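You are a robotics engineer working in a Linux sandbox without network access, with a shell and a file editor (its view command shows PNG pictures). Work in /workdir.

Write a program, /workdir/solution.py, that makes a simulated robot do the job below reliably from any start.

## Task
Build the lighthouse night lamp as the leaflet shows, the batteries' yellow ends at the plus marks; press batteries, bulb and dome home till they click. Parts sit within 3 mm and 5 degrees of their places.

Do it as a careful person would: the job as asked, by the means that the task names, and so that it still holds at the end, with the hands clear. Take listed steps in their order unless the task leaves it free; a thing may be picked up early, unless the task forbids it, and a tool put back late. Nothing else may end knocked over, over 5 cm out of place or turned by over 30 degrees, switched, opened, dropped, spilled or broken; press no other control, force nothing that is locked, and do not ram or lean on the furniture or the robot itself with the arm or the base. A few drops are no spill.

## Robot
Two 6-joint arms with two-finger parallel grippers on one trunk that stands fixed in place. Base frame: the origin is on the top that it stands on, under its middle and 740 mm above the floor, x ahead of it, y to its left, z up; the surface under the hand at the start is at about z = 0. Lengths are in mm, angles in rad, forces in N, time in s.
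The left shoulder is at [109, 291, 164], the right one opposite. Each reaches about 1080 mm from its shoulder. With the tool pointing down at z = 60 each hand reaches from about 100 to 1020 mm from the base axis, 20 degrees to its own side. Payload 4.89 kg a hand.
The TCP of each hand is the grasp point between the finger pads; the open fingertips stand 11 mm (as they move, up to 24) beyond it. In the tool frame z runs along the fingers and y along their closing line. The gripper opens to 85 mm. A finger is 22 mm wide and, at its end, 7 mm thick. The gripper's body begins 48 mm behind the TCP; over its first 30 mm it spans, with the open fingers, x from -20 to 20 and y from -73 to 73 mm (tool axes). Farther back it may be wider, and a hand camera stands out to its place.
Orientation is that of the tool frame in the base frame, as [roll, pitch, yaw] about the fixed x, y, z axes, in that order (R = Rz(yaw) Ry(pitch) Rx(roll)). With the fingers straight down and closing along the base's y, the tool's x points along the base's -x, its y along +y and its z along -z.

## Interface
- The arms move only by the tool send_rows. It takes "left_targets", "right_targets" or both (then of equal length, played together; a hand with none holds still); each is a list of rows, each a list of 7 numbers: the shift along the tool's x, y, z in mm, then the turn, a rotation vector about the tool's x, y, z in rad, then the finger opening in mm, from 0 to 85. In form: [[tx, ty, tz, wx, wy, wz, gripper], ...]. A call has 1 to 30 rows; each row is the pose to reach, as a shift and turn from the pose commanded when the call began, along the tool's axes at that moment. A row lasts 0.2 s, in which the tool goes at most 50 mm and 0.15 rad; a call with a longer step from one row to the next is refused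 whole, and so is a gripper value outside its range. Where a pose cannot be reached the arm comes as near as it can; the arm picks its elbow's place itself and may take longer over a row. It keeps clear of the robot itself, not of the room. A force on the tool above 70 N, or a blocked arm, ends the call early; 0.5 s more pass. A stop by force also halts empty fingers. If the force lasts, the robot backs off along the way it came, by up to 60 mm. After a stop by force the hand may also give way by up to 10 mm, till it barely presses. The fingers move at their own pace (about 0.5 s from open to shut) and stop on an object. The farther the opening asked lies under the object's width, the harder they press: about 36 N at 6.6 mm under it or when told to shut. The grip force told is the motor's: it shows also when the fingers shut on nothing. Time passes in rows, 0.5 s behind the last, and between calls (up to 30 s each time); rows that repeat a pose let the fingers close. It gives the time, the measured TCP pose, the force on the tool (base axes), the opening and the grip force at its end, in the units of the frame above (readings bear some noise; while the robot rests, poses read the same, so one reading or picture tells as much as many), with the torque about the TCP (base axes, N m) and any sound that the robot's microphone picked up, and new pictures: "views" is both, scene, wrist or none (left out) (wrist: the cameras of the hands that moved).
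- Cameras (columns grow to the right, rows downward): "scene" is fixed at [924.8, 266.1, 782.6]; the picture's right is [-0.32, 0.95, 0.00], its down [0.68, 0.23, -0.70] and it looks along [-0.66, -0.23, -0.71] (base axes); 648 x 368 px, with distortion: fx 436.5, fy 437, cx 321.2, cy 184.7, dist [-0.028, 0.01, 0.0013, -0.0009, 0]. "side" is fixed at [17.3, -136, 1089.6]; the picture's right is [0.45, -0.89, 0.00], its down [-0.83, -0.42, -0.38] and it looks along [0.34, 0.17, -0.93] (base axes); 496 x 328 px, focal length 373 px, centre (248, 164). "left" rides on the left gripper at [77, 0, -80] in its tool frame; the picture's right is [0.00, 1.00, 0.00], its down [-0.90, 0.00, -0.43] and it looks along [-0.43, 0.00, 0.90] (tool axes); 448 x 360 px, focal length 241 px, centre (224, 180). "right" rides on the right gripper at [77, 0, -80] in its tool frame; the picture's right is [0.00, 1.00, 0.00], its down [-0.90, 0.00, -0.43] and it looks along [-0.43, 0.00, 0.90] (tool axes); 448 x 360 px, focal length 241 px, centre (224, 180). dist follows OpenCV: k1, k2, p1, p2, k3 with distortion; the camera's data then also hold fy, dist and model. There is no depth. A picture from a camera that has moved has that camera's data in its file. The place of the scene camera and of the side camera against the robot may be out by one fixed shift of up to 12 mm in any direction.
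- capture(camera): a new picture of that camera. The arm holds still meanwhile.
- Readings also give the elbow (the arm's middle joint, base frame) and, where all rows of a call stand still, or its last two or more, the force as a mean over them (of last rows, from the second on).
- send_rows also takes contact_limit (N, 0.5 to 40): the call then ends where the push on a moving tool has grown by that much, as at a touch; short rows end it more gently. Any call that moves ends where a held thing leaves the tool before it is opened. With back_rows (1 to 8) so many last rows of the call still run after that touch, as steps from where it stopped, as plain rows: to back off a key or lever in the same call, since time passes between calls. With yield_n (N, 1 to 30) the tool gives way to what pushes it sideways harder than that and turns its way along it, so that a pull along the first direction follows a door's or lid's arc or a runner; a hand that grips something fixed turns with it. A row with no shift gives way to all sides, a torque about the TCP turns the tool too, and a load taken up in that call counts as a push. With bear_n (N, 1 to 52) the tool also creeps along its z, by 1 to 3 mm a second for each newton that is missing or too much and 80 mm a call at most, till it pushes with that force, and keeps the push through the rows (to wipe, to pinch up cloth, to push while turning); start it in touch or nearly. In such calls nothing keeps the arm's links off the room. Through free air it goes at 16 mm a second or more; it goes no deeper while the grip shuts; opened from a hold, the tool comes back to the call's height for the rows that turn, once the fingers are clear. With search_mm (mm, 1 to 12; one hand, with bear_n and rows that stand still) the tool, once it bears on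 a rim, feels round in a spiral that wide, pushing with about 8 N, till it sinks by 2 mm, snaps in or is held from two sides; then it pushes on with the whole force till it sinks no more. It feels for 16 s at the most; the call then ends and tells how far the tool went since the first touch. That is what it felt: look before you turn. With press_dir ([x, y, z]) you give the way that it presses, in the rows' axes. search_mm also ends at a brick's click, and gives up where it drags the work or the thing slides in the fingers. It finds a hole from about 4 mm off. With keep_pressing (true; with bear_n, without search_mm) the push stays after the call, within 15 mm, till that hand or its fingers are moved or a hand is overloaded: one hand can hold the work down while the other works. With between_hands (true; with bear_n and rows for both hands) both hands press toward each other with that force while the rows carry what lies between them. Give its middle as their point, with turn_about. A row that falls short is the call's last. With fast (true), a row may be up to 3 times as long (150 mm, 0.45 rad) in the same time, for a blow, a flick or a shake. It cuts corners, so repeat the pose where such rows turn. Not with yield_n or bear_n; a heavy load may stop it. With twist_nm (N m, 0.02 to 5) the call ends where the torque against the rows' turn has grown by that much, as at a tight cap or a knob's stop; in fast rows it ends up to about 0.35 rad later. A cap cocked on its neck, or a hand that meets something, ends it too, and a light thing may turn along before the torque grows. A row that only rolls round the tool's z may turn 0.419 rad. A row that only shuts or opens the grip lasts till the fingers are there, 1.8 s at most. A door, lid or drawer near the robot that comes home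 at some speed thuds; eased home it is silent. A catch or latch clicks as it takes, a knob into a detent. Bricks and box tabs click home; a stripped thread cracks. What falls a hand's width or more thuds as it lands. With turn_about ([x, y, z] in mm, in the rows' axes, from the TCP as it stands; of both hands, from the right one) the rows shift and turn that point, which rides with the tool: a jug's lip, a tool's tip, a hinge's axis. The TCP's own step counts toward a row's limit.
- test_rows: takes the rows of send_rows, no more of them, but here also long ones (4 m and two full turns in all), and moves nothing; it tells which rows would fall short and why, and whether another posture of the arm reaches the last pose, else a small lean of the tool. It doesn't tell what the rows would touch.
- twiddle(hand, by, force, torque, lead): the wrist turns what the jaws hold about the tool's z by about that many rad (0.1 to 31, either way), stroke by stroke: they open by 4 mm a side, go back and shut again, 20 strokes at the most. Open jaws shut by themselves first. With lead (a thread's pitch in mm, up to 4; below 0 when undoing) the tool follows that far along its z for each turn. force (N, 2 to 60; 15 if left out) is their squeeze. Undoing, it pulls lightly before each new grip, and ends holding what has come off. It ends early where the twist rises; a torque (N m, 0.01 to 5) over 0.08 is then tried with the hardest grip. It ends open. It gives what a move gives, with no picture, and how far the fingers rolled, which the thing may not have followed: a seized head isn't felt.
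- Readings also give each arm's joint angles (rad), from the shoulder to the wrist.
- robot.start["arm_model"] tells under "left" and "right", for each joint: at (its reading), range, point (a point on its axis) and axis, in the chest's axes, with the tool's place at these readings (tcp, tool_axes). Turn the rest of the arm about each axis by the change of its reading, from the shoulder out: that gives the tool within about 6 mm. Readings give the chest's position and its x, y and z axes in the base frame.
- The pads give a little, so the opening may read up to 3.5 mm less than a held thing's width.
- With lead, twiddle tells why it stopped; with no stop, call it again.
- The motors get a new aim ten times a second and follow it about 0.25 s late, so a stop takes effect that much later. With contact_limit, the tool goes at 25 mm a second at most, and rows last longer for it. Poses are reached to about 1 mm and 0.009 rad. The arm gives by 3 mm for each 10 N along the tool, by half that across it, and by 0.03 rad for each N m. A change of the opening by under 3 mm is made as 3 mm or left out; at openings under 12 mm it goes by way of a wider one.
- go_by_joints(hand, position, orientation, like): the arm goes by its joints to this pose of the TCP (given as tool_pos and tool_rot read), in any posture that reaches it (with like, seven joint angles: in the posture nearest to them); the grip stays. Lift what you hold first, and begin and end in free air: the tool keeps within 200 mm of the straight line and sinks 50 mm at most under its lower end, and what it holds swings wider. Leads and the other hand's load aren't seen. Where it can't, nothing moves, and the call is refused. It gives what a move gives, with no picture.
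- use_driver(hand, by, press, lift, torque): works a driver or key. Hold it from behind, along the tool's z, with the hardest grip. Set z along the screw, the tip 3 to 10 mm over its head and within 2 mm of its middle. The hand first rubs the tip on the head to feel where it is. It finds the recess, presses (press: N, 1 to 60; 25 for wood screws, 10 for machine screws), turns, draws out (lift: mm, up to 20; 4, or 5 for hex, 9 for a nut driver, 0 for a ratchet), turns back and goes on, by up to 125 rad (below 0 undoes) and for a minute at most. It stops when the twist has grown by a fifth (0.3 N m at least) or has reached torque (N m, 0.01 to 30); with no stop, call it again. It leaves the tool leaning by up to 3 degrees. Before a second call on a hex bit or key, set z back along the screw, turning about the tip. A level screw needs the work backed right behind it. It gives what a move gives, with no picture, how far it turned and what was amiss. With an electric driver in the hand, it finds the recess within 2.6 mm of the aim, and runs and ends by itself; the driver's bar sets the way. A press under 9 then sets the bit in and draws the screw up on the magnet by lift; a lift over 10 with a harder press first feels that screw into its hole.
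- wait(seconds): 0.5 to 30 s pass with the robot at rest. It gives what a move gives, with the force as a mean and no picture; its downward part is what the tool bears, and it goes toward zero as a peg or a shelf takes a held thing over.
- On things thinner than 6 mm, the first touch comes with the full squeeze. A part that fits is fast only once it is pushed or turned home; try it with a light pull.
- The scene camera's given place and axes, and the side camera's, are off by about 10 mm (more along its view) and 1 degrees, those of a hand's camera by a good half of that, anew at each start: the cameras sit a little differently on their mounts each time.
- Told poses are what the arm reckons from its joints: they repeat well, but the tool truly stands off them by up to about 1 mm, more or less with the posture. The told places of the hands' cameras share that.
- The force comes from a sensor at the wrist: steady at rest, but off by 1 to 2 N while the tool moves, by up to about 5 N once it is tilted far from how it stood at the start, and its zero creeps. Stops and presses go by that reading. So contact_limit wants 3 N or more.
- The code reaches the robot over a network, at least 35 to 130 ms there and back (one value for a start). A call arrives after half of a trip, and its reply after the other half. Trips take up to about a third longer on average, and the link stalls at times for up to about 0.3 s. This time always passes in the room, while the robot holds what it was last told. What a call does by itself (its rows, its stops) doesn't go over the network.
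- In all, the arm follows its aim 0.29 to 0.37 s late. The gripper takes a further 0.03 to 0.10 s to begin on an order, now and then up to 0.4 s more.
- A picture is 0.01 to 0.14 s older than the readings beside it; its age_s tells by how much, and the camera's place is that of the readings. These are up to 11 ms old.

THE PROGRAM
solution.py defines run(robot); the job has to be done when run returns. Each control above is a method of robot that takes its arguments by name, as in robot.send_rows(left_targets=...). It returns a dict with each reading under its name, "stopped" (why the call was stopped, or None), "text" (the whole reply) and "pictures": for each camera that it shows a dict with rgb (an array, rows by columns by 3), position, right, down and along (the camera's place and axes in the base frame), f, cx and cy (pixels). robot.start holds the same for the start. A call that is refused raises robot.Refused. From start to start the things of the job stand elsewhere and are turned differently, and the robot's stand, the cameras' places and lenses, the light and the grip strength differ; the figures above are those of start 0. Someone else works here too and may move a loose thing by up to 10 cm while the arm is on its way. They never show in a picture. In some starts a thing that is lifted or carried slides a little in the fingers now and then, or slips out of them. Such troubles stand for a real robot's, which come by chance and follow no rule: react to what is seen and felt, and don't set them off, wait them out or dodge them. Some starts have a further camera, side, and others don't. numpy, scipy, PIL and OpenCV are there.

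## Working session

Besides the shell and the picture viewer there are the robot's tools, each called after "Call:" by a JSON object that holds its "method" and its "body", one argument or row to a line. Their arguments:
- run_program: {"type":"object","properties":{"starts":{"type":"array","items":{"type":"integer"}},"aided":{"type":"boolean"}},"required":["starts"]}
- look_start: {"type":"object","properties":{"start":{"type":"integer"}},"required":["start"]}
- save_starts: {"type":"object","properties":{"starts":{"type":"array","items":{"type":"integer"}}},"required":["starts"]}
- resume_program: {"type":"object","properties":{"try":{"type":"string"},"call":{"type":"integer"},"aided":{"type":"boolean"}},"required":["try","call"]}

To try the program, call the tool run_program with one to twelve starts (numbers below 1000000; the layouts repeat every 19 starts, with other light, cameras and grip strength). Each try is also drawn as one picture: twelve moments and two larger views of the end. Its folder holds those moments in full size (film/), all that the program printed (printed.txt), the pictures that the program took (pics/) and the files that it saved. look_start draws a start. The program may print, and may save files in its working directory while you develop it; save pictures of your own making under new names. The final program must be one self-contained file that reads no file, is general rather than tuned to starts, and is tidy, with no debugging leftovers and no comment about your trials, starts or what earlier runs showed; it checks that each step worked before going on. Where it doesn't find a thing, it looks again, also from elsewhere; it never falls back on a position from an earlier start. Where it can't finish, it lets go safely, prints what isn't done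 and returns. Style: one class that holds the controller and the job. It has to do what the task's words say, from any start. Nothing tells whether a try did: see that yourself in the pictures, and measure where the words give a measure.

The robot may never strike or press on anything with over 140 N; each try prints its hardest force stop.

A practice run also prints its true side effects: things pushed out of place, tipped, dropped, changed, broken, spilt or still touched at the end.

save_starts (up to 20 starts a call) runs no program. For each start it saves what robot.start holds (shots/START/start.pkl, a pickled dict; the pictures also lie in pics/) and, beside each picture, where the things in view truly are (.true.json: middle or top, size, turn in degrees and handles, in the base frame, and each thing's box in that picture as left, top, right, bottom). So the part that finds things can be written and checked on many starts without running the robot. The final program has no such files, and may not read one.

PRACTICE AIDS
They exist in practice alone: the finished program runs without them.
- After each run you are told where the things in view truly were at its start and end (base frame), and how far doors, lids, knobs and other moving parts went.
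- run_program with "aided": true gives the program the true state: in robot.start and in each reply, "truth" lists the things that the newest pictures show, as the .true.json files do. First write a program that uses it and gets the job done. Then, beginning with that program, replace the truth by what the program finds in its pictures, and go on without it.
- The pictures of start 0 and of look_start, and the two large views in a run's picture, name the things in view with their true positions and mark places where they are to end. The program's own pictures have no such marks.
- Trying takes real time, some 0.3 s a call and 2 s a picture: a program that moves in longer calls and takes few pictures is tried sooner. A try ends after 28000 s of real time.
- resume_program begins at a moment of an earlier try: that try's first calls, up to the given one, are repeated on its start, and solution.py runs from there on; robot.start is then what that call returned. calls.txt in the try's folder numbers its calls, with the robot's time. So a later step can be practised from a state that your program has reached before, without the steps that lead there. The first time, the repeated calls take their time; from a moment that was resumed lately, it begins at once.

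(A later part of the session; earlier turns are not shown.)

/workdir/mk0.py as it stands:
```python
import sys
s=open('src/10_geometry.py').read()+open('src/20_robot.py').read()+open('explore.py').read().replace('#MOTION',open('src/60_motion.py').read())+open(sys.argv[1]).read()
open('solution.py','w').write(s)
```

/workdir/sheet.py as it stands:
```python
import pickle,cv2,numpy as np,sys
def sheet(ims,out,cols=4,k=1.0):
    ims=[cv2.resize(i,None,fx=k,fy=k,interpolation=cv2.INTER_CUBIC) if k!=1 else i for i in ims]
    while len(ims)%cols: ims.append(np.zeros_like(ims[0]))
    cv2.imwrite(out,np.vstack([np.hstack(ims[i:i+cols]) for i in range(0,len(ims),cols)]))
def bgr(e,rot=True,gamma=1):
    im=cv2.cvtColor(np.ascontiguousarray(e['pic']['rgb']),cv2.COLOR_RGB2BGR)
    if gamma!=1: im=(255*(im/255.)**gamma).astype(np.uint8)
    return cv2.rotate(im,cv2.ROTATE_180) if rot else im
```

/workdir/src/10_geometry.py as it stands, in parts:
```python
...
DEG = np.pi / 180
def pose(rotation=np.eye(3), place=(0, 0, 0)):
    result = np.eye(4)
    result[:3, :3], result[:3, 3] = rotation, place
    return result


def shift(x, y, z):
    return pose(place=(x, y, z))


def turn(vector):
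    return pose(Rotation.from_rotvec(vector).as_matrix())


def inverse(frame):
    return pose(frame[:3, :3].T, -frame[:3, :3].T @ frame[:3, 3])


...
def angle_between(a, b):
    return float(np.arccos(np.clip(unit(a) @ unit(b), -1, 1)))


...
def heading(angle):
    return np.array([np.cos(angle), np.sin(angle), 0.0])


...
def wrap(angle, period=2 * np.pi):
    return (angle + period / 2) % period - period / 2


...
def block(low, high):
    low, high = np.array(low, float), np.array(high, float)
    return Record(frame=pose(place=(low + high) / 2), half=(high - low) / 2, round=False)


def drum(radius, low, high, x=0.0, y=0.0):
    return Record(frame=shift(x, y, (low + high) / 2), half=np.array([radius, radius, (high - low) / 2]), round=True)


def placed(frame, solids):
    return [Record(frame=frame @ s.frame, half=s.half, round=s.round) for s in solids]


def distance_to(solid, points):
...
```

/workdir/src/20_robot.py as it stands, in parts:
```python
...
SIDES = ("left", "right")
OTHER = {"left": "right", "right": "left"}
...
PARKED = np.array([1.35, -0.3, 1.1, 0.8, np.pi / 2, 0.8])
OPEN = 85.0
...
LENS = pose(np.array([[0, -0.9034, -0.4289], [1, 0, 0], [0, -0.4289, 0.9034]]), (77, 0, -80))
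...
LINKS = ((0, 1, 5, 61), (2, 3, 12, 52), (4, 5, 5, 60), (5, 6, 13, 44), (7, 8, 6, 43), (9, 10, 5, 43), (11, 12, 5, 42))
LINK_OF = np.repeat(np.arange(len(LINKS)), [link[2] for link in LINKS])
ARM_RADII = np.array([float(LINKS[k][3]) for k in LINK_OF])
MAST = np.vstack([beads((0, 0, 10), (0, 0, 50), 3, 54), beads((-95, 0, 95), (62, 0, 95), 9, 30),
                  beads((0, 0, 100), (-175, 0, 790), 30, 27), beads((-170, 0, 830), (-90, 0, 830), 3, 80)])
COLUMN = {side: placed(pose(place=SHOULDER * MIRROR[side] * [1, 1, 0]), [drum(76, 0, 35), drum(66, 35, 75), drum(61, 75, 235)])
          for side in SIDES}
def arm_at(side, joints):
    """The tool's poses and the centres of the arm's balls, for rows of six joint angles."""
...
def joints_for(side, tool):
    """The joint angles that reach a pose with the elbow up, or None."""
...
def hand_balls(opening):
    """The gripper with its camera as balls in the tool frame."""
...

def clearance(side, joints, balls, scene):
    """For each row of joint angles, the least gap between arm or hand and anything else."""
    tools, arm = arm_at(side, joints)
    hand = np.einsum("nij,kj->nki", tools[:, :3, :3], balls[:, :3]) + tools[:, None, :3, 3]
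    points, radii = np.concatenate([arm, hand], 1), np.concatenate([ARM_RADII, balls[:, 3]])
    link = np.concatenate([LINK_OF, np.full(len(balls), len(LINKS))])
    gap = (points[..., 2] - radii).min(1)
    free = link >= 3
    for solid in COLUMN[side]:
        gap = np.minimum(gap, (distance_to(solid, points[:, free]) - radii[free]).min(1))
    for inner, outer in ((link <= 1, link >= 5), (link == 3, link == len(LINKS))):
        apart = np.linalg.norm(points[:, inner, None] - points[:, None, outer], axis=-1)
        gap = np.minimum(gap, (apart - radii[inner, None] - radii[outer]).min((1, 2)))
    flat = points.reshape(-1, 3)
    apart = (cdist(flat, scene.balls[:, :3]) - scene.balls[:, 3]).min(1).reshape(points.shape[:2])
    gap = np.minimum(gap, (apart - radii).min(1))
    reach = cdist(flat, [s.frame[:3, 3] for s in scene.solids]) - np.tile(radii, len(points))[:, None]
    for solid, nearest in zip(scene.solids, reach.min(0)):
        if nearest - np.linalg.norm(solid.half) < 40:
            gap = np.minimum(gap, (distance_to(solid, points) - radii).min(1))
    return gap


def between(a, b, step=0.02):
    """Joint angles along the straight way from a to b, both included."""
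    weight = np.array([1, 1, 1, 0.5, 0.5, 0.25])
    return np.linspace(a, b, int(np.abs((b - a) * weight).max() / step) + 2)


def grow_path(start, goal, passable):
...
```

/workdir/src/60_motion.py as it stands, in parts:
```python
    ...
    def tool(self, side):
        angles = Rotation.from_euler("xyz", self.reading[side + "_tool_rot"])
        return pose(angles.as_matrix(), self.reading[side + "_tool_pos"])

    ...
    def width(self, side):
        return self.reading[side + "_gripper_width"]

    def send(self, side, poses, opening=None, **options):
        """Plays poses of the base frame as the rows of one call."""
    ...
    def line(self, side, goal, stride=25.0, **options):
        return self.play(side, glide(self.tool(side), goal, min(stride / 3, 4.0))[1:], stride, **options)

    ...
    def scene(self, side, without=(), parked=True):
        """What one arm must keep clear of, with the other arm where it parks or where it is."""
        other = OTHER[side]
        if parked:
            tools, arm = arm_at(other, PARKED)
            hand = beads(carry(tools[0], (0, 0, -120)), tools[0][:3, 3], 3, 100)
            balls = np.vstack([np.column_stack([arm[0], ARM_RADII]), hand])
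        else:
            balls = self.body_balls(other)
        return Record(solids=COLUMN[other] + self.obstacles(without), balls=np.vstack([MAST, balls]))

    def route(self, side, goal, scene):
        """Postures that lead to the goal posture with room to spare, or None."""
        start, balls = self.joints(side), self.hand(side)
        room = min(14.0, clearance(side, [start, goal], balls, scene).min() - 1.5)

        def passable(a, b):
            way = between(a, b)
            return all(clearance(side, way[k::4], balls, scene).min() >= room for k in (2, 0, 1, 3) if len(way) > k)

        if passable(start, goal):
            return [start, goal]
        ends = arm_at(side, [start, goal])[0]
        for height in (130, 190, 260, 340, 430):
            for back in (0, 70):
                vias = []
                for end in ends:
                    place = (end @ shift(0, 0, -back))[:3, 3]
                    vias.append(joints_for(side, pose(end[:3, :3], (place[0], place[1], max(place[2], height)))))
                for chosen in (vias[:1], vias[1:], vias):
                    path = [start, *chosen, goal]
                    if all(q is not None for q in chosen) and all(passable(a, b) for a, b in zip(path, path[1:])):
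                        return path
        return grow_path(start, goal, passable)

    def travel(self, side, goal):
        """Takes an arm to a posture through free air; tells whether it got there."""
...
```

View /workdir/start0/pics/000_scene.png

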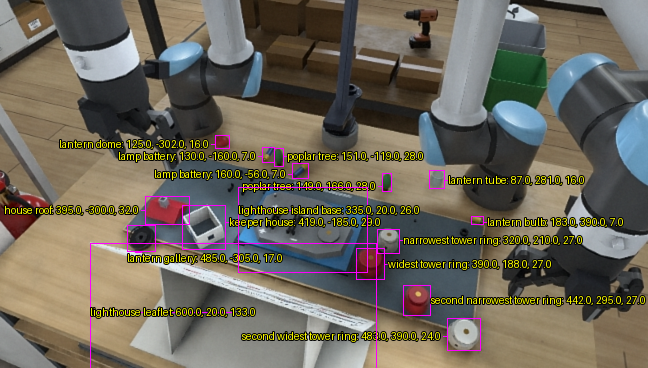

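```bash
cd /workdir && python3 - <<'E'
import json,glob,collections
D=collections.defaultdict(list)
for s in range(19):
    seen={}
    for f in sorted(glob.glob(f'shots/{s}/pics/*.true.json')):
        for t in json.load(open(f))['things']:
            seen[(t['name'],tuple(t['centre']))]=t
    for (n,c),t in seen.items():
        D[n].append(f"{s}:{int(c[0])},{int(c[1])},{int(c[2])}"+(f"/y{int(t['yaw'])}" if 'house' in n or 'batt' in n or 'leaf' in n or 'base' in n else '')+(f"/T{t['tilt']}" if t['tilt'] else ''))
for n,v in D.items(): print(n,'::',' '.join(v))
E
```

```text
keeper house :: 0:419,-185,29/y54 1:431,-190,29/y44 2:395,-280,29/y-90 3:395,-230,29/y-90 4:423,-274,29/y133 5:452,-170,29/y80 6:408,-260,29/y-179 7:438,-277,29/y87 8:393,-265,29/y-62 9:395,-280,29/y-90 10:420,-267,29/y-86 11:406,-199,29/y-46 12:411,-197,29/y-8 13:448,-185,29/y67 14:395,-180,29/y-90 15:443,-181,29/y152 16:419,-188,29/y10 17:395,-280,29/y-90 18:395,-280,29/y-90
house roof :: 0:395,-300,32/y-90 1:400,-364,32/y-95 2:395,-400,32/y-90 3:417,-374,32/y-67 4:395,-400,32/y-90 5:471,-337,32/y101 6:487,-356,30/y-151/T11 7:399,-441,32/y-156 8:443,-401,32/y159 9:406,-434,32/y125 10:442,-445,32/y7 11:469,-365,32/y-77 12:414,-350,32/y-118 13:462,-353,32/y-83 14:472,-344,32/y-172 15:411,-376,31/y135/T12 16:446,-275,32/y176 17:440,-441,32/y46 18:418,-477,31/y-16/T15
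widest tower ring :: 0:390,188,27 1:415,215,27 2:415,115,27 3:455,174,27 4:440,91,27 5:398,192,27 6:415,115,27 7:414,139,27 8:453,113,27 9:393,95,27 10:426,113,27 11:415,215,27 12:429,222,27 13:415,215,27 14:425,237,27 15:421,227,27 16:405,202,27 17:398,119,27 18:453,110,27
second widest tower ring :: 0:483,390,24/T15 1:422,393,27 2:291,309,27 3:432,349,27 4:346,324,24/T14 5:320,305,27 6:374,186,27 7:320,205,27 8:320,205,27 9:406,274,27 10:320,205,27 11:477,390,25/T17 12:342,423,24/T15 13:320,305,27 14:484,389,24/T15 15:320,305,27 16:433,386,27 17:456,290,27 18:320,205,27
second narrowest tower ring :: 0:442,295,27 1:487,294,24/T16 2:437,219,27 3:415,260,27 4:439,300,27 5:473,346,27 6:474,203,27 7:434,296,27 8:433,270,27 9:491,286,24/T14 10:417,249,27 11:415,310,27 12:395,322,27 13:435,357,27 14:390,332,27 15:455,370,27 16:401,283,27 17:430,192,27 18:434,271,27
narrowest tower ring :: 0:320,210,27 1:320,210,27 2:320,110,27 3:320,160,27 4:320,110,27 5:320,210,27 6:320,110,27 7:320,110,27 8:320,110,27 9:320,110,27 10:320,110,27 11:320,210,27 12:320,210,27 13:320,210,27 14:320,210,27 15:320,210,27 16:320,210,27 17:320,110,27 18:320,110,27
lantern gallery :: 0:485,-305,17/T19 1:295,-365,20 2:486,-430,17/T18 3:305,-355,20 4:485,-385,17/T19 5:319,-380,17/T19 6:305,-405,20 7:305,-405,20 8:315,-461,20 9:305,-405,20 10:305,-405,20 11:305,-305,20 12:305,-305,20 13:305,-305,20 14:305,-305,20 15:311,-368,20 16:305,-305,20 17:305,-405,20 18:481,-382,18/T22
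lantern tube :: 0:87,281,16 1:235,310,25 2:114,269,16 3:235,260,25 4:121,187,16 5:204,424,21/T20 6:90,282,16 7:83,280,16 8:74,207,16 9:218,302,25 10:84,185,16 11:166,392,16/T90 12:203,423,21/T20 13:152,306,16 14:235,310,25 15:235,310,25 16:117,283,16 17:96,214,16 18:98,228,16
poplar tree :: 0:151,-119,28 0:149,166,28 1:167,247,12/T90 1:138,131,28 2:131,138,28 2:161,-80,28 3:132,194,28 3:208,-36,37 4:203,-85,37 4:163,79,28 5:186,258,28 5:277,418,28 6:109,-194,28 6:102,54,28 7:142,-196,28 7:146,-81,28 8:123,97,28 8:161,-37,28 9:145,20,28 9:139,92,28 10:62,127,28 10:270,328,13/T101 11:264,409,37 11:155,-27,28 12:235,190,37 12:158,154,28 13:105,124,28 13:197,25,37 14:145,-71,28 14:126,235,28 15:156,150,28 15:171,-49,28 16:82,180,28 16:153,307,12/T90 17:57,120,28 17:287,296,37 18:101,84,28 18:137,162,12/T90
lamp battery :: 0:160,-56,7/y162 0:130,-160,7/y2 1:156,-103,7/y-43 1:151,-157,7/y-21 2:166,-213,7/y-173 2:142,-294,7/y-88/T31 3:174,-286,12/y-7/T12 3:169,-227,7/y-160 4:205,-334,16/y-4 4:161,-246,7/y-122 5:230,-175,20/y-90 5:172,-120,7/y84 6:197,-86,16/y-7 6:152,-304,7/y167 7:230,-275,20/y-90 7:177,-294,7/y-96 8:157,-104,7/y129 8:155,-269,7/y174 9:164,-150,7/y-12 9:150,-242,7/y-1 10:134,-282,7/y-98 10:161,3,7/y143 11:153,-202,7/y94 11:158,-120,7/y119 12:158,34,7/y139 12:147,-164,7/y68/T74 13:176,-235,7/y-70 13:163,-23,7/y178 14:166,-122,7/y-158 14:149,9,7/y14 15:129,-175,7/y166 15:164,-229,7/y-29 16:172,-110,7/y102 16:164,-209,7/y165 17:170,-175,7/y6 17:150,-53,7/y-18 18:167,-252,7/y150/T22 18:149,-312,7/y-29
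lantern bulb :: 0:183,390,7/T90 1:230,405,16/T90 2:205,330,7/T90 3:158,317,7/T90 4:201,322,7/T90 6:219,319,11/T127 7:180,217,7/T90 8:162,242,7/T90 9:149,260,7/T90 10:141,214,7/T90 11:186,285,11/T128 12:163,281,7/T90 13:213,387,16/T90 14:200,424,7/T90 15:173,361,7/T90 16:186,401,9/T114 17:147,237,7/T90 18:178,316,7/T90
lantern dome :: 0:125,-302,16 1:181,-358,20/T28 2:197,-465,25 3:196,-435,20/T25 4:198,-466,25 5:153,-255,16 6:181,-462,20/T28 7:211,-484,20/T29 8:210,-457,25 9:231,-487,18/T9 10:202,-468,25 11:142,-282,16 12:134,-296,16 13:153,-302,16 14:133,-281,16 15:124,-299,16 16:120,-300,16 17:239,-455,25 18:227,-380,25
lighthouse leaflet :: 0:600,20,133/y-90 1:597,33,133/y-91 2:591,-70,133/y-89 3:600,-30,133/y-90 4:600,-80,133/y-90 5:600,20,133/y-90 6:600,-80,133/y-90 7:596,-81,133/y-89 8:600,-80,133/y-90 9:595,-89,133/y-90 10:596,-98,133/y-90 11:597,15,133/y-89 12:591,-3,133/y-90 13:600,20,133/y-90 14:594,9,133/y-89 15:600,20,133/y-90 16:592,24,133/y-89 17:594,-127,133/y-88 18:600,-80,133/y-90
lighthouse island base :: 0:335,20,26/y-90 1:335,20,26/y-90 2:335,-80,26/y-90 3:335,-30,26/y-90 4:335,-80,26/y-90 5:335,20,26/y-90 6:335,-80,26/y-90 7:335,-80,26/y-90 8:335,-80,26/y-90 10:335,-80,26/y-90 11:335,20,26/y-90 12:335,20,26/y-90 13:335,20,26/y-90 14:335,20,26/y-90 15:335,20,26/y-90 16:335,20,26/y-90 17:335,-80,26/y-90 18:335,-80,26/y-90
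lighthouse kit board :: 5:335,20,10/y-90
```

```bash
cd /workdir && python3 - <<'E'
from sheet import *
L=pickle.load(open('runs/004_start0/log.pkl','rb'))
sheet([bgr(L[i],gamma=.7) for i in (0,3,13,15,20,23,24,27,31,47,48,54)],'v/a.png',4)
L=pickle.load(open('runs/007_start1/log.pkl','rb'))
sheet([bgr(L[i],gamma=.7) for i in (0,7,8,12,15,18,19,28,31,32,34,35)],'v/b.png',4)
E
```

```text
(no output)
```

View /workdir/v/a.png

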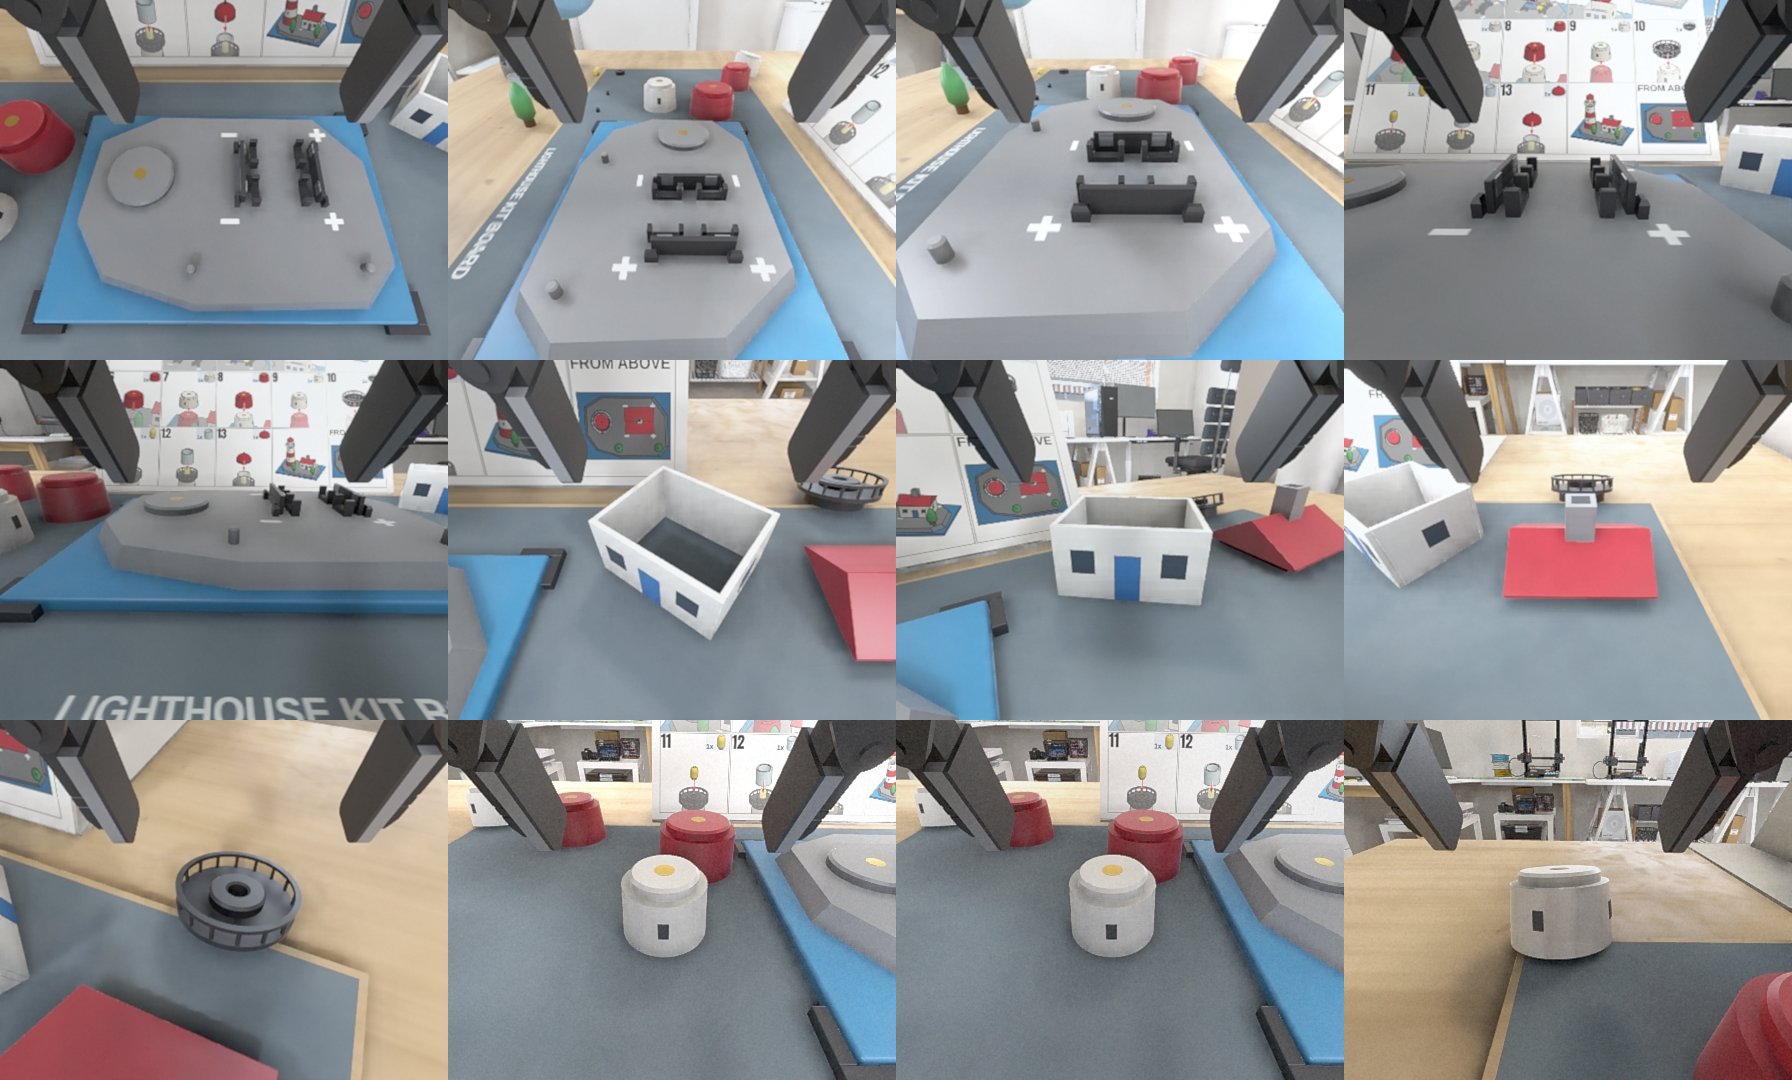

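View /workdir/v/b.png

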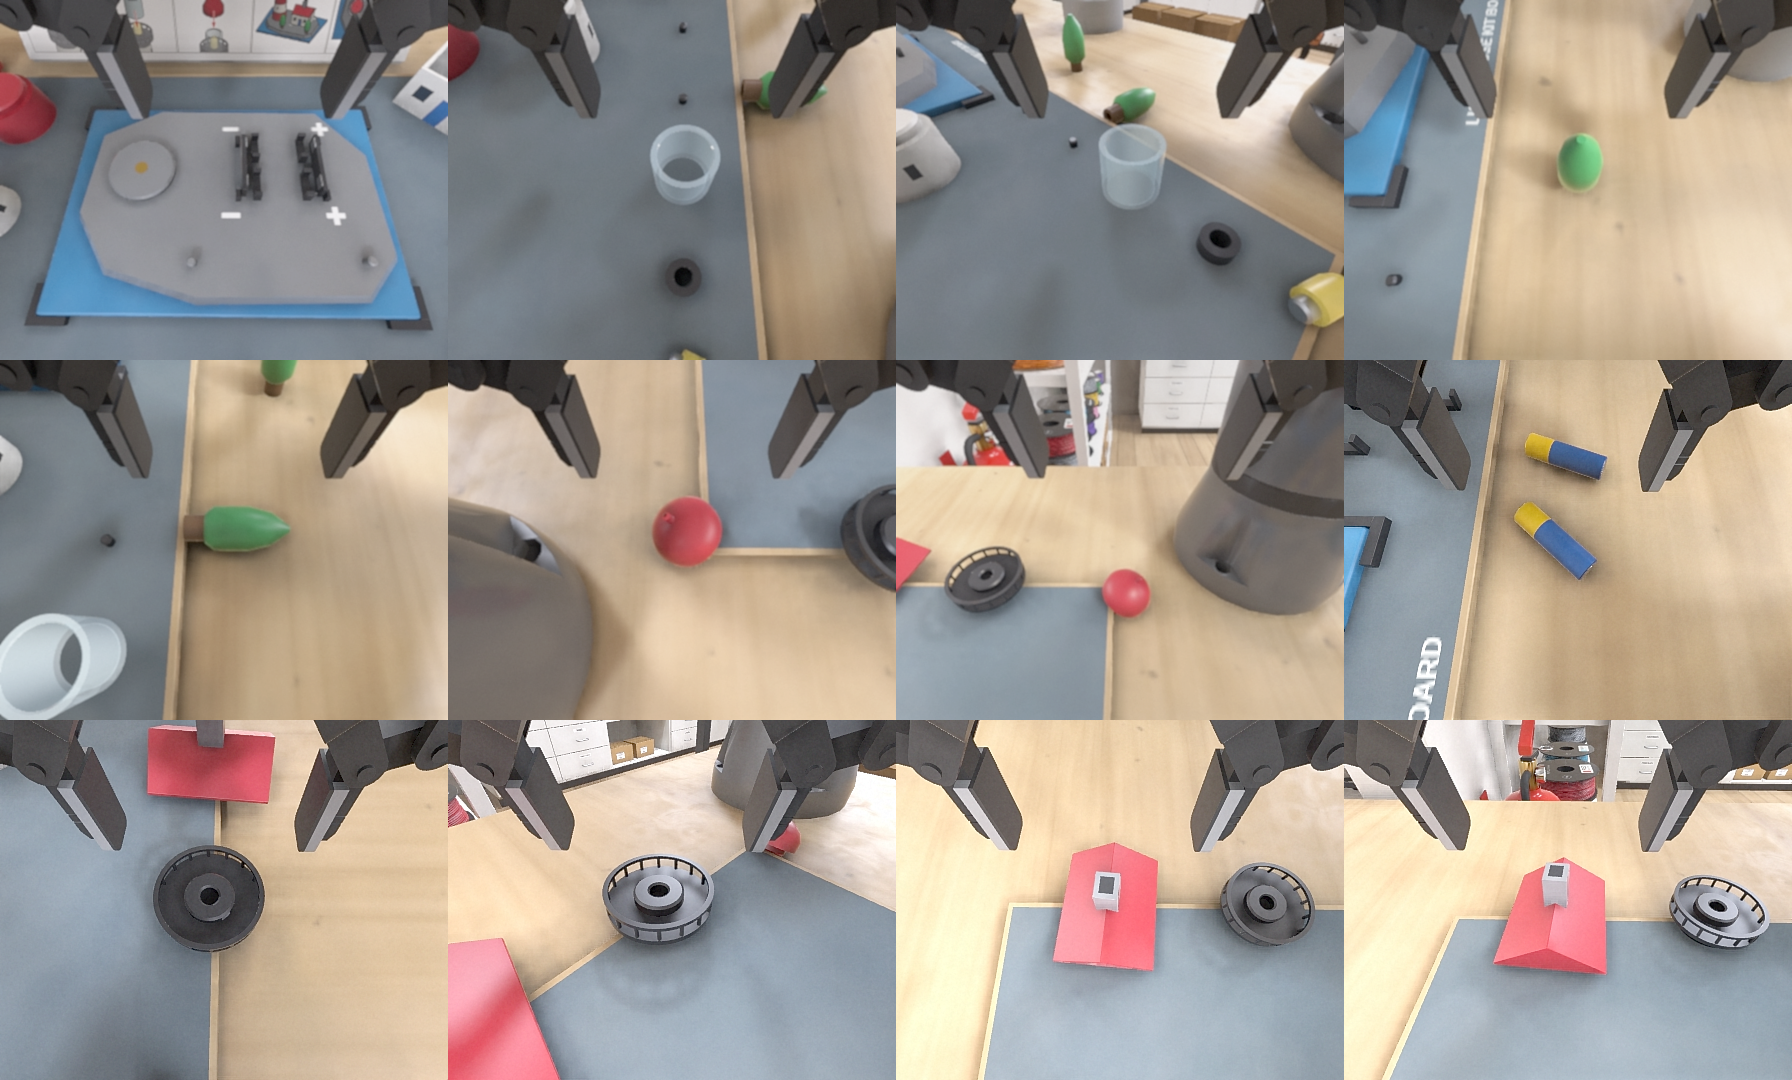

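```bash
cd /workdir && python3 - <<'E'
import re
s=open('src/20_robot.py').read()
a=s.index('def clearance'); b=s.index('def between')
s=s[:a]+'''def clearance(side, joints, balls, scene):
    """For rows of joint angles: the gap to the things, and the room beyond what the robot keeps from itself."""
    tools, arm = arm_at(side, joints)
    hand = np.einsum("nij,kj->nki", tools[:, :3, :3], balls[:, :3]) + tools[:, None, :3, 3]
    points, radii = np.concatenate([arm, hand], 1), np.concatenate([ARM_RADII, balls[:, 3]])
    link = np.concatenate([LINK_OF, np.full(len(balls), len(LINKS))])
    flat = points.reshape(-1, 3)

    def gap(solid, chosen=slice(None)):
        return (distance_to(solid, points[:, chosen]) - radii[chosen]).min(1)

    def gaps_to_balls(others):
        return (cdist(flat, others[:, :3]) - others[:, 3]).min(1).reshape(points.shape[:2]) - radii

    things = (points[..., 2] - radii).min(1)
    reach = cdist(flat, [s.frame[:3, 3] for s in scene.solids]) - np.tile(radii, len(points))[:, None]
    for solid, nearest in zip(scene.solids, reach.min(0)):
        if nearest - np.linalg.norm(solid.half) < 25:
            things = np.minimum(things, gap(solid))
    own = [gap(solid, link >= 3) - 20 for solid in COLUMN[side]] + [gap(solid) - 15 for solid in COLUMN[OTHER[side]]]
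    own += [(gaps_to_balls(MAST) - np.where(link <= 4, 24, 8)).min(1), gaps_to_balls(scene.arm).min(1) - 25]
    for inner, outer, margin in ((link <= 1, link >= 5, 27), (link == 3, link == len(LINKS), 22)):
        a, b = points[:, inner], points[:, outer]
        squares = (a ** 2).sum(-1)[:, :, None] + (b ** 2).sum(-1)[:, None] - 2 * a @ b.transpose(0, 2, 1)
        own.append((np.sqrt(np.abs(squares)) - radii[inner, None] - radii[outer]).min((1, 2)) - margin)
    return np.column_stack([things, np.min(own, 0)])


'''+s[b:]
s+='''

def viewpoint(target, distance, azimuth, elevation):
    """The pose of a camera that looks at a point, with the fingers on the far side."""
    along = -np.cos(elevation) * heading(azimuth) - np.sin(elevation) * Z
    right = heading(azimuth - np.pi / 2)
    return pose(np.column_stack([right, np.cross(along, right), along]), target - distance * along)
'''
open('src/20_robot.py','w').write(s)
s=open('src/60_motion.py').read()
s=s.replace("return Record(solids=COLUMN[other] + self.obstacles(without), balls=np.vstack([MAST, balls]))","return Record(solids=self.obstacles(without), arm=balls)")
s=s.replace("room = min(14.0, clearance(side, [start, goal], balls, scene).min() - 1.5)","room = np.minimum([14, 0], clearance(side, [start, goal], balls, scene).min(0) - 1.5)")
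s=s.replace("return all(clearance(side, way[k::4], balls, scene).min() >= room for k in (2, 0, 1, 3) if len(way) > k)","return all(np.all(clearance(side, way[k::4], balls, scene) >= room) for k in (2, 0, 1, 3) if len(way) > k)")
s+='''
    def effort(self, side, joints):
        """A measure of how long it takes to get to a posture."""
        way = np.abs(joints - self.joints(side)) * [1, 1, 1, 0.6, 0.6, 0.35]
        return way.max() + 0.8 * (np.abs(self.joints(OTHER[side]) - PARKED).max() > 0.04)

    def vantages(self, target, distance, elevation, sides=SIDES, azimuth=None, unlike=(), without=(), radius=20.0):
        """Postures from which a hand's camera has a free sight of a point, the best first."""
        found = []
        for side, far, tilt, around in itertools.product(sides, (1, 1.25, 1.6), (0, 12, -12, 25, -25), range(0, 360, 15)):
            if not 25 * DEG <= elevation + tilt * DEG <= 91 * DEG:
                continue
            camera = viewpoint(target, distance * far, around * DEG, elevation + tilt * DEG)
            joints = joints_for(side, camera @ inverse(self.lens[side]))
            if joints is not None:
                cost = 0.5 * self.effort(side, joints) + 3 * (far - 1) + abs(tilt) / 35
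                cost += sum(4 * max(0.0, 0.8 - angle_between(camera[:3, 2], ray)) for ray in unlike)
                cost += 0 if azimuth is None else 2 * abs(wrap(around * DEG - azimuth))
                found.append((cost, side, joints, camera[:3, 3]))
        scenes = {side: self.scene(side) for side in sides}
        screens = self.obstacles(without, lowest=target[2]) + COLUMN["left"] + COLUMN["right"]
        hand = hand_balls(OPEN)
        for _, side, joints, eye in sorted(found, key=lambda f: f[0]):
            if np.all(clearance(side, joints, hand, scenes[side]) >= [15, 2]):
                share = np.linspace(0.12, 0.95, 25)
                sight, spread = target + share[:, None] * (eye - target), radius * (1 - share)
                balls = np.vstack([MAST, np.column_stack([arm_at(side, joints)[1][0], ARM_RADII])])
                if np.all((cdist(sight, balls[:, :3]) - balls[:, 3]).min(1) > spread) \\
                        and all(np.all(distance_to(solid, sight) > 0.6 * spread) for solid in screens):
                    yield side, joints

    def look_at(self, target, distance, elevation, **wishes):
        """Takes a picture of a point; None if no hand can get a sight of it."""
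        for side, joints in itertools.islice(self.vantages(np.array(target, float), distance, elevation, **wishes), 4):
            if self.travel(side, joints):
                return self.picture(side)
        return None
'''
open('src/60_motion.py','w').write(s)
E
cat > explore.py <<'E'
import pickle,time
class Ex:
    def __init__(self, robot):
        self.robot=robot; self.reading=robot.start; self.opening={s:OPEN for s in SIDES}; self.log=[]; self.things={}; self.lens={s:LENS for s in SIDES}; self.name=''; self.y0=None; self.leaf=None
        self.note()
    def note(self):
        T=self.reading.get('truth',[])
        for t in T:
            n=t['name']; c=np.array(t['centre'])
            if 'island' in n: self.y0=c[1]
            elif 'leaflet' in n: self.leaf=c
            elif 'board' in n: pass
            else:
                ks=[k for k in self.things if k[0]==n]
                most=2 if ('batt' in n or 'tree' in n) else 1
                k=min(ks,key=lambda k:np.linalg.norm(self.things[k]['centre']-c)) if ks else None
                if k is None or (len(ks)<most and np.linalg.norm(self.things[k]['centre']-c)>15): k=(n,len(ks))
                self.things[k]=dict(t,centre=c)
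    def hand(self,side): return hand_balls(self.width(side))
    def obstacles(self,without=(),lowest=-1):
        y=self.y0 if self.y0 is not None else 0
        out=[block((195,y-390,0),(475,y+390,9)),block((250,y-125,0),(420,y+125,43))]
        if lowest>0: out=[]
        out+=placed(shift(495,y,0)@turn(Y*27*DEG),[block((0,-270,0),(150,270,300))])
        for k,t in self.things.items():
            c=t['centre']; s=t['size']
            if k not in without: out.append(drum(np.hypot(s[0],s[1])/2 if 'house' in k[0] else max(s)/2 if t['tilt'] else s[0]/2,0,t['foot_top_z'][1],c[0],c[1]))
        return out
    def picture(self,side):
        self.send(side,[self.tool(side)],views='wrist'); self.note()
        self.log.append(dict(name=self.name,cam=side,pic=self.reading['pictures'][side],read={k:v for k,v in self.reading.items() if k!='pictures'},things=dict(self.things)))
        return Record(ray=self.reading['pictures'][side]['along'],side=side)
#MOTION
E
cat > t/e3.py <<'E'

def run(robot):
    e=Ex(robot); t0=time.time()
    try:
        for s in SIDES:
            T=e.tool(s); T[2,3]=max(T[2,3],380); e.line(s,T,42)
        for s in ('left','right'):
            m=1 if s=='left' else -1
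            e.name='first'; e.look_at((335,0,20),400,75*DEG,sides=[s],azimuth=np.pi)
            e.name='cal'
            for az,d,el in ((180,215,65),(90,235,60),(270,190,75)): 
                if not e.look_at((335,e.y0,25),d,el*DEG,sides=[s],azimuth=az*DEG): print('nocal',s,az)
            e.name='survey'
            for p in ((400,300),(290,450),(140,110),(170,-350)):
                if not e.look_at((p[0],p[1]*m,10),330,78*DEG,sides=[s],radius=60): print('nosurvey',s,p)
        for k in sorted(e.things,key=lambda k:e.things[k]['centre'][1]):
            e.name=k; rays=[]
            for el in (65,48):
                v=e.look_at(e.things[k]['centre'],150 if max(e.things[k]['size'])<60 else 175,el*DEG,unlike=rays,without=[k])
                if v: rays.append(np.array(v.ray))
                else: print('noview',k)
    finally:
        pickle.dump(e.log,open('log.pkl','wb')); print(len(e.log),round(e.reading['clock']),round(time.time()-t0),round(time.process_time()))
E
python3 mk0.py t/e3.py && python3 -c "import solution"
```

```text
(no output)
```

Call:
{"method": "run_program", "body": {
  "starts": [2,11],
  "aided": true
}}

```text
start 2: the program ran to its end; ended at 239 s after 121 calls; force stops 0; side effects: none; picture: runs/009_start2/film.png
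truly, at the start (base frame, mm): keeper house middle [395.0, -280.0, 29.0], turned -90.0 degrees; house roof middle [395.0, -400.0, 32.0], turned -90.0 degrees; widest tower ring middle [415.0, 115.0, 27.0], turned -90.0 degrees; second widest tower ring middle [291.0, 309.0, 27.0], turned -92.0 degrees; second narrowest tower ring middle [437.0, 219.0, 27.0], turned 3.0 degrees; narrowest tower ring middle [320.0, 110.0, 27.0], turned -90.0 degrees; lantern gallery middle [486.0, -430.0, 17.0], turned -54.0 degrees; lantern tube middle [114.0, 269.0, 16.0], turned -50.0 degrees; poplar tree middle [131.0, 138.0, 28.0], turned -7.0 degrees; poplar tree middle [161.0, -80.0, 28.0], turned -8.0 degrees; lamp battery middle [166.0, -213.0, 7.0], turned -173.0 degrees; lamp battery middle [142.0, -294.0, 7.0], turned -88.0 degrees; lantern bulb middle [205.0, 330.0, 7.0], turned -32.0 degrees; lantern dome middle [197.0, -465.0, 25.0], turned 35.0 degrees; lighthouse leaflet middle [591.0, -70.0, 133.0], turned -89.0 degrees; lighthouse island base middle [335.0, -80.0, 26.0], turned -90.0 degrees
truly, at the end (base frame, mm): keeper house middle [395.0, -280.0, 29.0], turned -90.0 degrees; house roof middle [340.0, -368.0, 32.0], turned -89.0 degrees; widest tower ring middle [415.0, 115.0, 27.0], turned -90.0 degrees; second widest tower ring middle [291.0, 309.0, 27.0], turned -92.0 degrees; second narrowest tower ring middle [437.0, 219.0, 27.0], turned 3.0 degrees; narrowest tower ring middle [320.0, 110.0, 27.0], turned -90.0 degrees; lantern gallery middle [486.0, -430.0, 17.0], turned -54.0 degrees; lantern tube middle [114.0, 269.0, 16.0], turned -50.0 degrees; poplar tree middle [131.0, 138.0, 28.0], turned -7.0 degrees; poplar tree middle [161.0, -80.0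, 28.0], turned -8.0 degrees; lamp battery middle [166.0, -213.0, 7.0], turned -173.0 degrees; lamp battery middle [142.0, -294.0, 7.0], turned -88.0 degrees; lantern bulb middle [205.0, 330.0, 7.0], turned -32.0 degrees; lantern dome middle [197.0, -465.0, 25.0], turned 35.0 degrees; lighthouse kit board middle [335.0, -80.0, 10.0], turned -90.0 degrees; lighthouse island base middle [335.0, -80.0, 26.0], turned -90.0 degrees
nosurvey right (400, 300)
noview ('lamp battery', 1)
noview ('lamp battery', 1)
41 239 179 8

start 11: the program ran to its end; ended at 227 s after 108 calls; force stops 0; side effects: none; picture: runs/009_start11/film.png
truly, at the start (base frame, mm): keeper house middle [406.0, -199.0, 29.0], turned -46.0 degrees; house roof middle [469.0, -365.0, 32.0], turned -77.0 degrees; widest tower ring middle [415.0, 215.0, 27.0], turned -90.0 degrees; second widest tower ring middle [477.0, 390.0, 25.0], turned 146.0 degrees; second narrowest tower ring middle [415.0, 310.0, 27.0], turned -90.0 degrees; narrowest tower ring middle [320.0, 210.0, 27.0], turned -90.0 degrees; lantern gallery middle [305.0, -305.0, 20.0], turned -90.0 degrees; lantern tube middle [166.0, 392.0, 16.0], turned 88.0 degrees; poplar tree middle [264.0, 409.0, 37.0], turned -48.0 degrees; poplar tree middle [155.0, -27.0, 28.0], turned -86.0 degrees; lamp battery middle [153.0, -202.0, 7.0], turned 94.0 degrees; lamp battery middle [158.0, -120.0, 7.0], turned 119.0 degrees; lantern bulb middle [186.0, 285.0, 11.0], turned -161.0 degrees; lantern dome middle [142.0, -282.0, 16.0], turned 101.0 degrees; lighthouse leaflet middle [597.0, 15.0, 133.0], turned -89.0 degrees; lighthouse island base middle [335.0, 20.0, 26.0], turned -90.0 degrees
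truly, at the end (base frame, mm): keeper house middle [406.0, -199.0, 29.0], turned -46.0 degrees; house roof middle [469.0, -365.0, 32.0], turned -77.0 degrees; widest tower ring middle [415.0, 215.0, 27.0], turned -90.0 degrees; second widest tower ring middle [477.0, 390.0, 25.0], turned 146.0 degrees; second narrowest tower ring middle [415.0, 310.0, 27.0], turned -90.0 degrees; narrowest tower ring middle [320.0, 210.0, 27.0], turned -90.0 degrees; lantern gallery middle [305.0, -305.0, 20.0], turned -90.0 degrees; lantern tube middle [166.0, 392.0, 16.0], turned 88.0 degrees; poplar tree middle [264.0, 409.0, 37.0], turned -48.0 degrees; poplar tree middle [155.0, -27.0, 28.0], turned -86.0 degrees; lamp battery middle [153.0, -202.0, 7.0], turned 94.0 degrees; lamp battery middle [158.0, -120.0, 7.0], turned 119.0 degrees; lantern dome middle [142.0, -282.0, 16.0], turned 101.0 degrees; lighthouse island base middle [335.0, 20.0, 26.0], turned -90.0 degrees; lighthouse kit board middle [335.0, 20.0, 10.0], turned -90.0 degrees
noview ('lantern tube', 0)
43 227 167 6
```

```bash
cd /workdir && ls -la runs/ runs/009_start2 | head -40; stat -c '%y %n' runs/009_start*/log.pkl; python3 - <<'E'
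from sheet import *
L=pickle.load(open('runs/009_start2/log.pkl','rb'))
print([(i,e['name'],e['cam']) for i,e in enumerate(L)])
sheet([bgr(e,gamma=.8) for e in L[:16]],'v/a.png',4)
E
```

```text
runs/:
total 44
drwxr-xr-x 11 agent agent 4096 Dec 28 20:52 .
drwxr-xr-x  9 agent agent 4096 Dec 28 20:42 ..
drwxr-xr-x  3 agent agent 4096 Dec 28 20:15 002_start5
drwxr-xr-x  4 agent agent 4096 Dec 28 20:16 003_start0
drwxr-xr-x  4 agent agent 4096 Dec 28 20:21 004_start0
drwxr-xr-x  4 agent agent 4096 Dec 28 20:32 005_start0
drwxr-xr-x  4 agent agent 4096 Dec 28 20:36 006_start1
drwxr-xr-x  4 agent agent 4096 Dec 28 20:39 007_start1
drwxr-xr-x  4 agent agent 4096 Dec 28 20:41 008_start1
drwxr-xr-x  4 agent agent 4096 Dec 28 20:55 009_start11
drwxr-xr-x  4 agent agent 4096 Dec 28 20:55 009_start2

runs/009_start2:
total 21196
drwxr-xr-x  4 agent agent     4096 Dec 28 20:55 .
drwxr-xr-x 11 agent agent     4096 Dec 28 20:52 ..
-rw-r--r--  1 agent agent     2504 Jan  1  1970 calls.txt
drwxr-xr-x  2 agent agent     4096 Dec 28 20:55 film
-rw-r--r--  1 agent agent  1554490 Jan  1  1970 film.png
-rw-r--r--  1 agent agent 20098657 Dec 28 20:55 log.pkl
drwxr-xr-x  2 agent agent     4096 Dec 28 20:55 pics
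-rw-r--r--  1 agent agent       93 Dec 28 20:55 printed.txt
-rw-r--r--  1 agent agent    23346 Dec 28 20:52 solution.py
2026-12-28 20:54:59.382496780 +0000 runs/009_start11/log.pkl
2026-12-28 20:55:10.874497200 +0000 runs/009_start2/log.pkl
[(0, 'first', 'left'), (1, 'cal', 'left'), (2, 'cal', 'left'), (3, 'cal', 'left'), (4, 'survey', 'left'), (5, 'survey', 'left'), (6, 'survey', 'left'), (7, 'survey', 'left'), (8, 'first', 'right'), (9, 'cal', 'right'), (10, 'cal', 'right'), (11, 'cal', 'right'), (12, 'survey', 'right'), (13, 'survey', 'right'), (14, 'survey', 'right'), (15, ('lantern dome', 0), 'left'), (16, ('lantern dome', 0), 'left'), (17, ('lantern gallery', 0), 'left'), (18, ('lantern gallery', 0), 'left'), (19, ('house roof', 0), 'left'), (20, ('house roof', 0), 'left'), (21, ('keeper house', 0), 'left'), (22, ('keeper house', 0), 'left'), (23, ('lamp battery', 0), 'left'), (24, ('lamp battery', 0), 'left'), (25, ('poplar tree', 1), 'left'), (26, ('poplar tree', 1), 'left'), (27, ('narrowest tower ring', 0), 'left'), (28, ('narrowest tower ring', 0), 'left'), (29, ('widest tower ring', 0), 'left'), (30, ('widest tower ring', 0), 'left'), (31, ('poplar tree', 0), 'left'), (32, ('poplar tree', 0), 'left'), (33, ('second narrowest tower ring', 0), 'left'), (34, ('second narrowest tower ring', 0), 'left'), (35, ('lantern tube', 0), 'left'), (36, ('lantern tube', 0), 'left'), (37, ('second widest tower ring', 0), 'left'), (38, ('second widest tower ring', 0), 'left'), (39, ('lantern bulb', 0), 'left'), (40, ('lantern bulb', 0), 'right')]
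```

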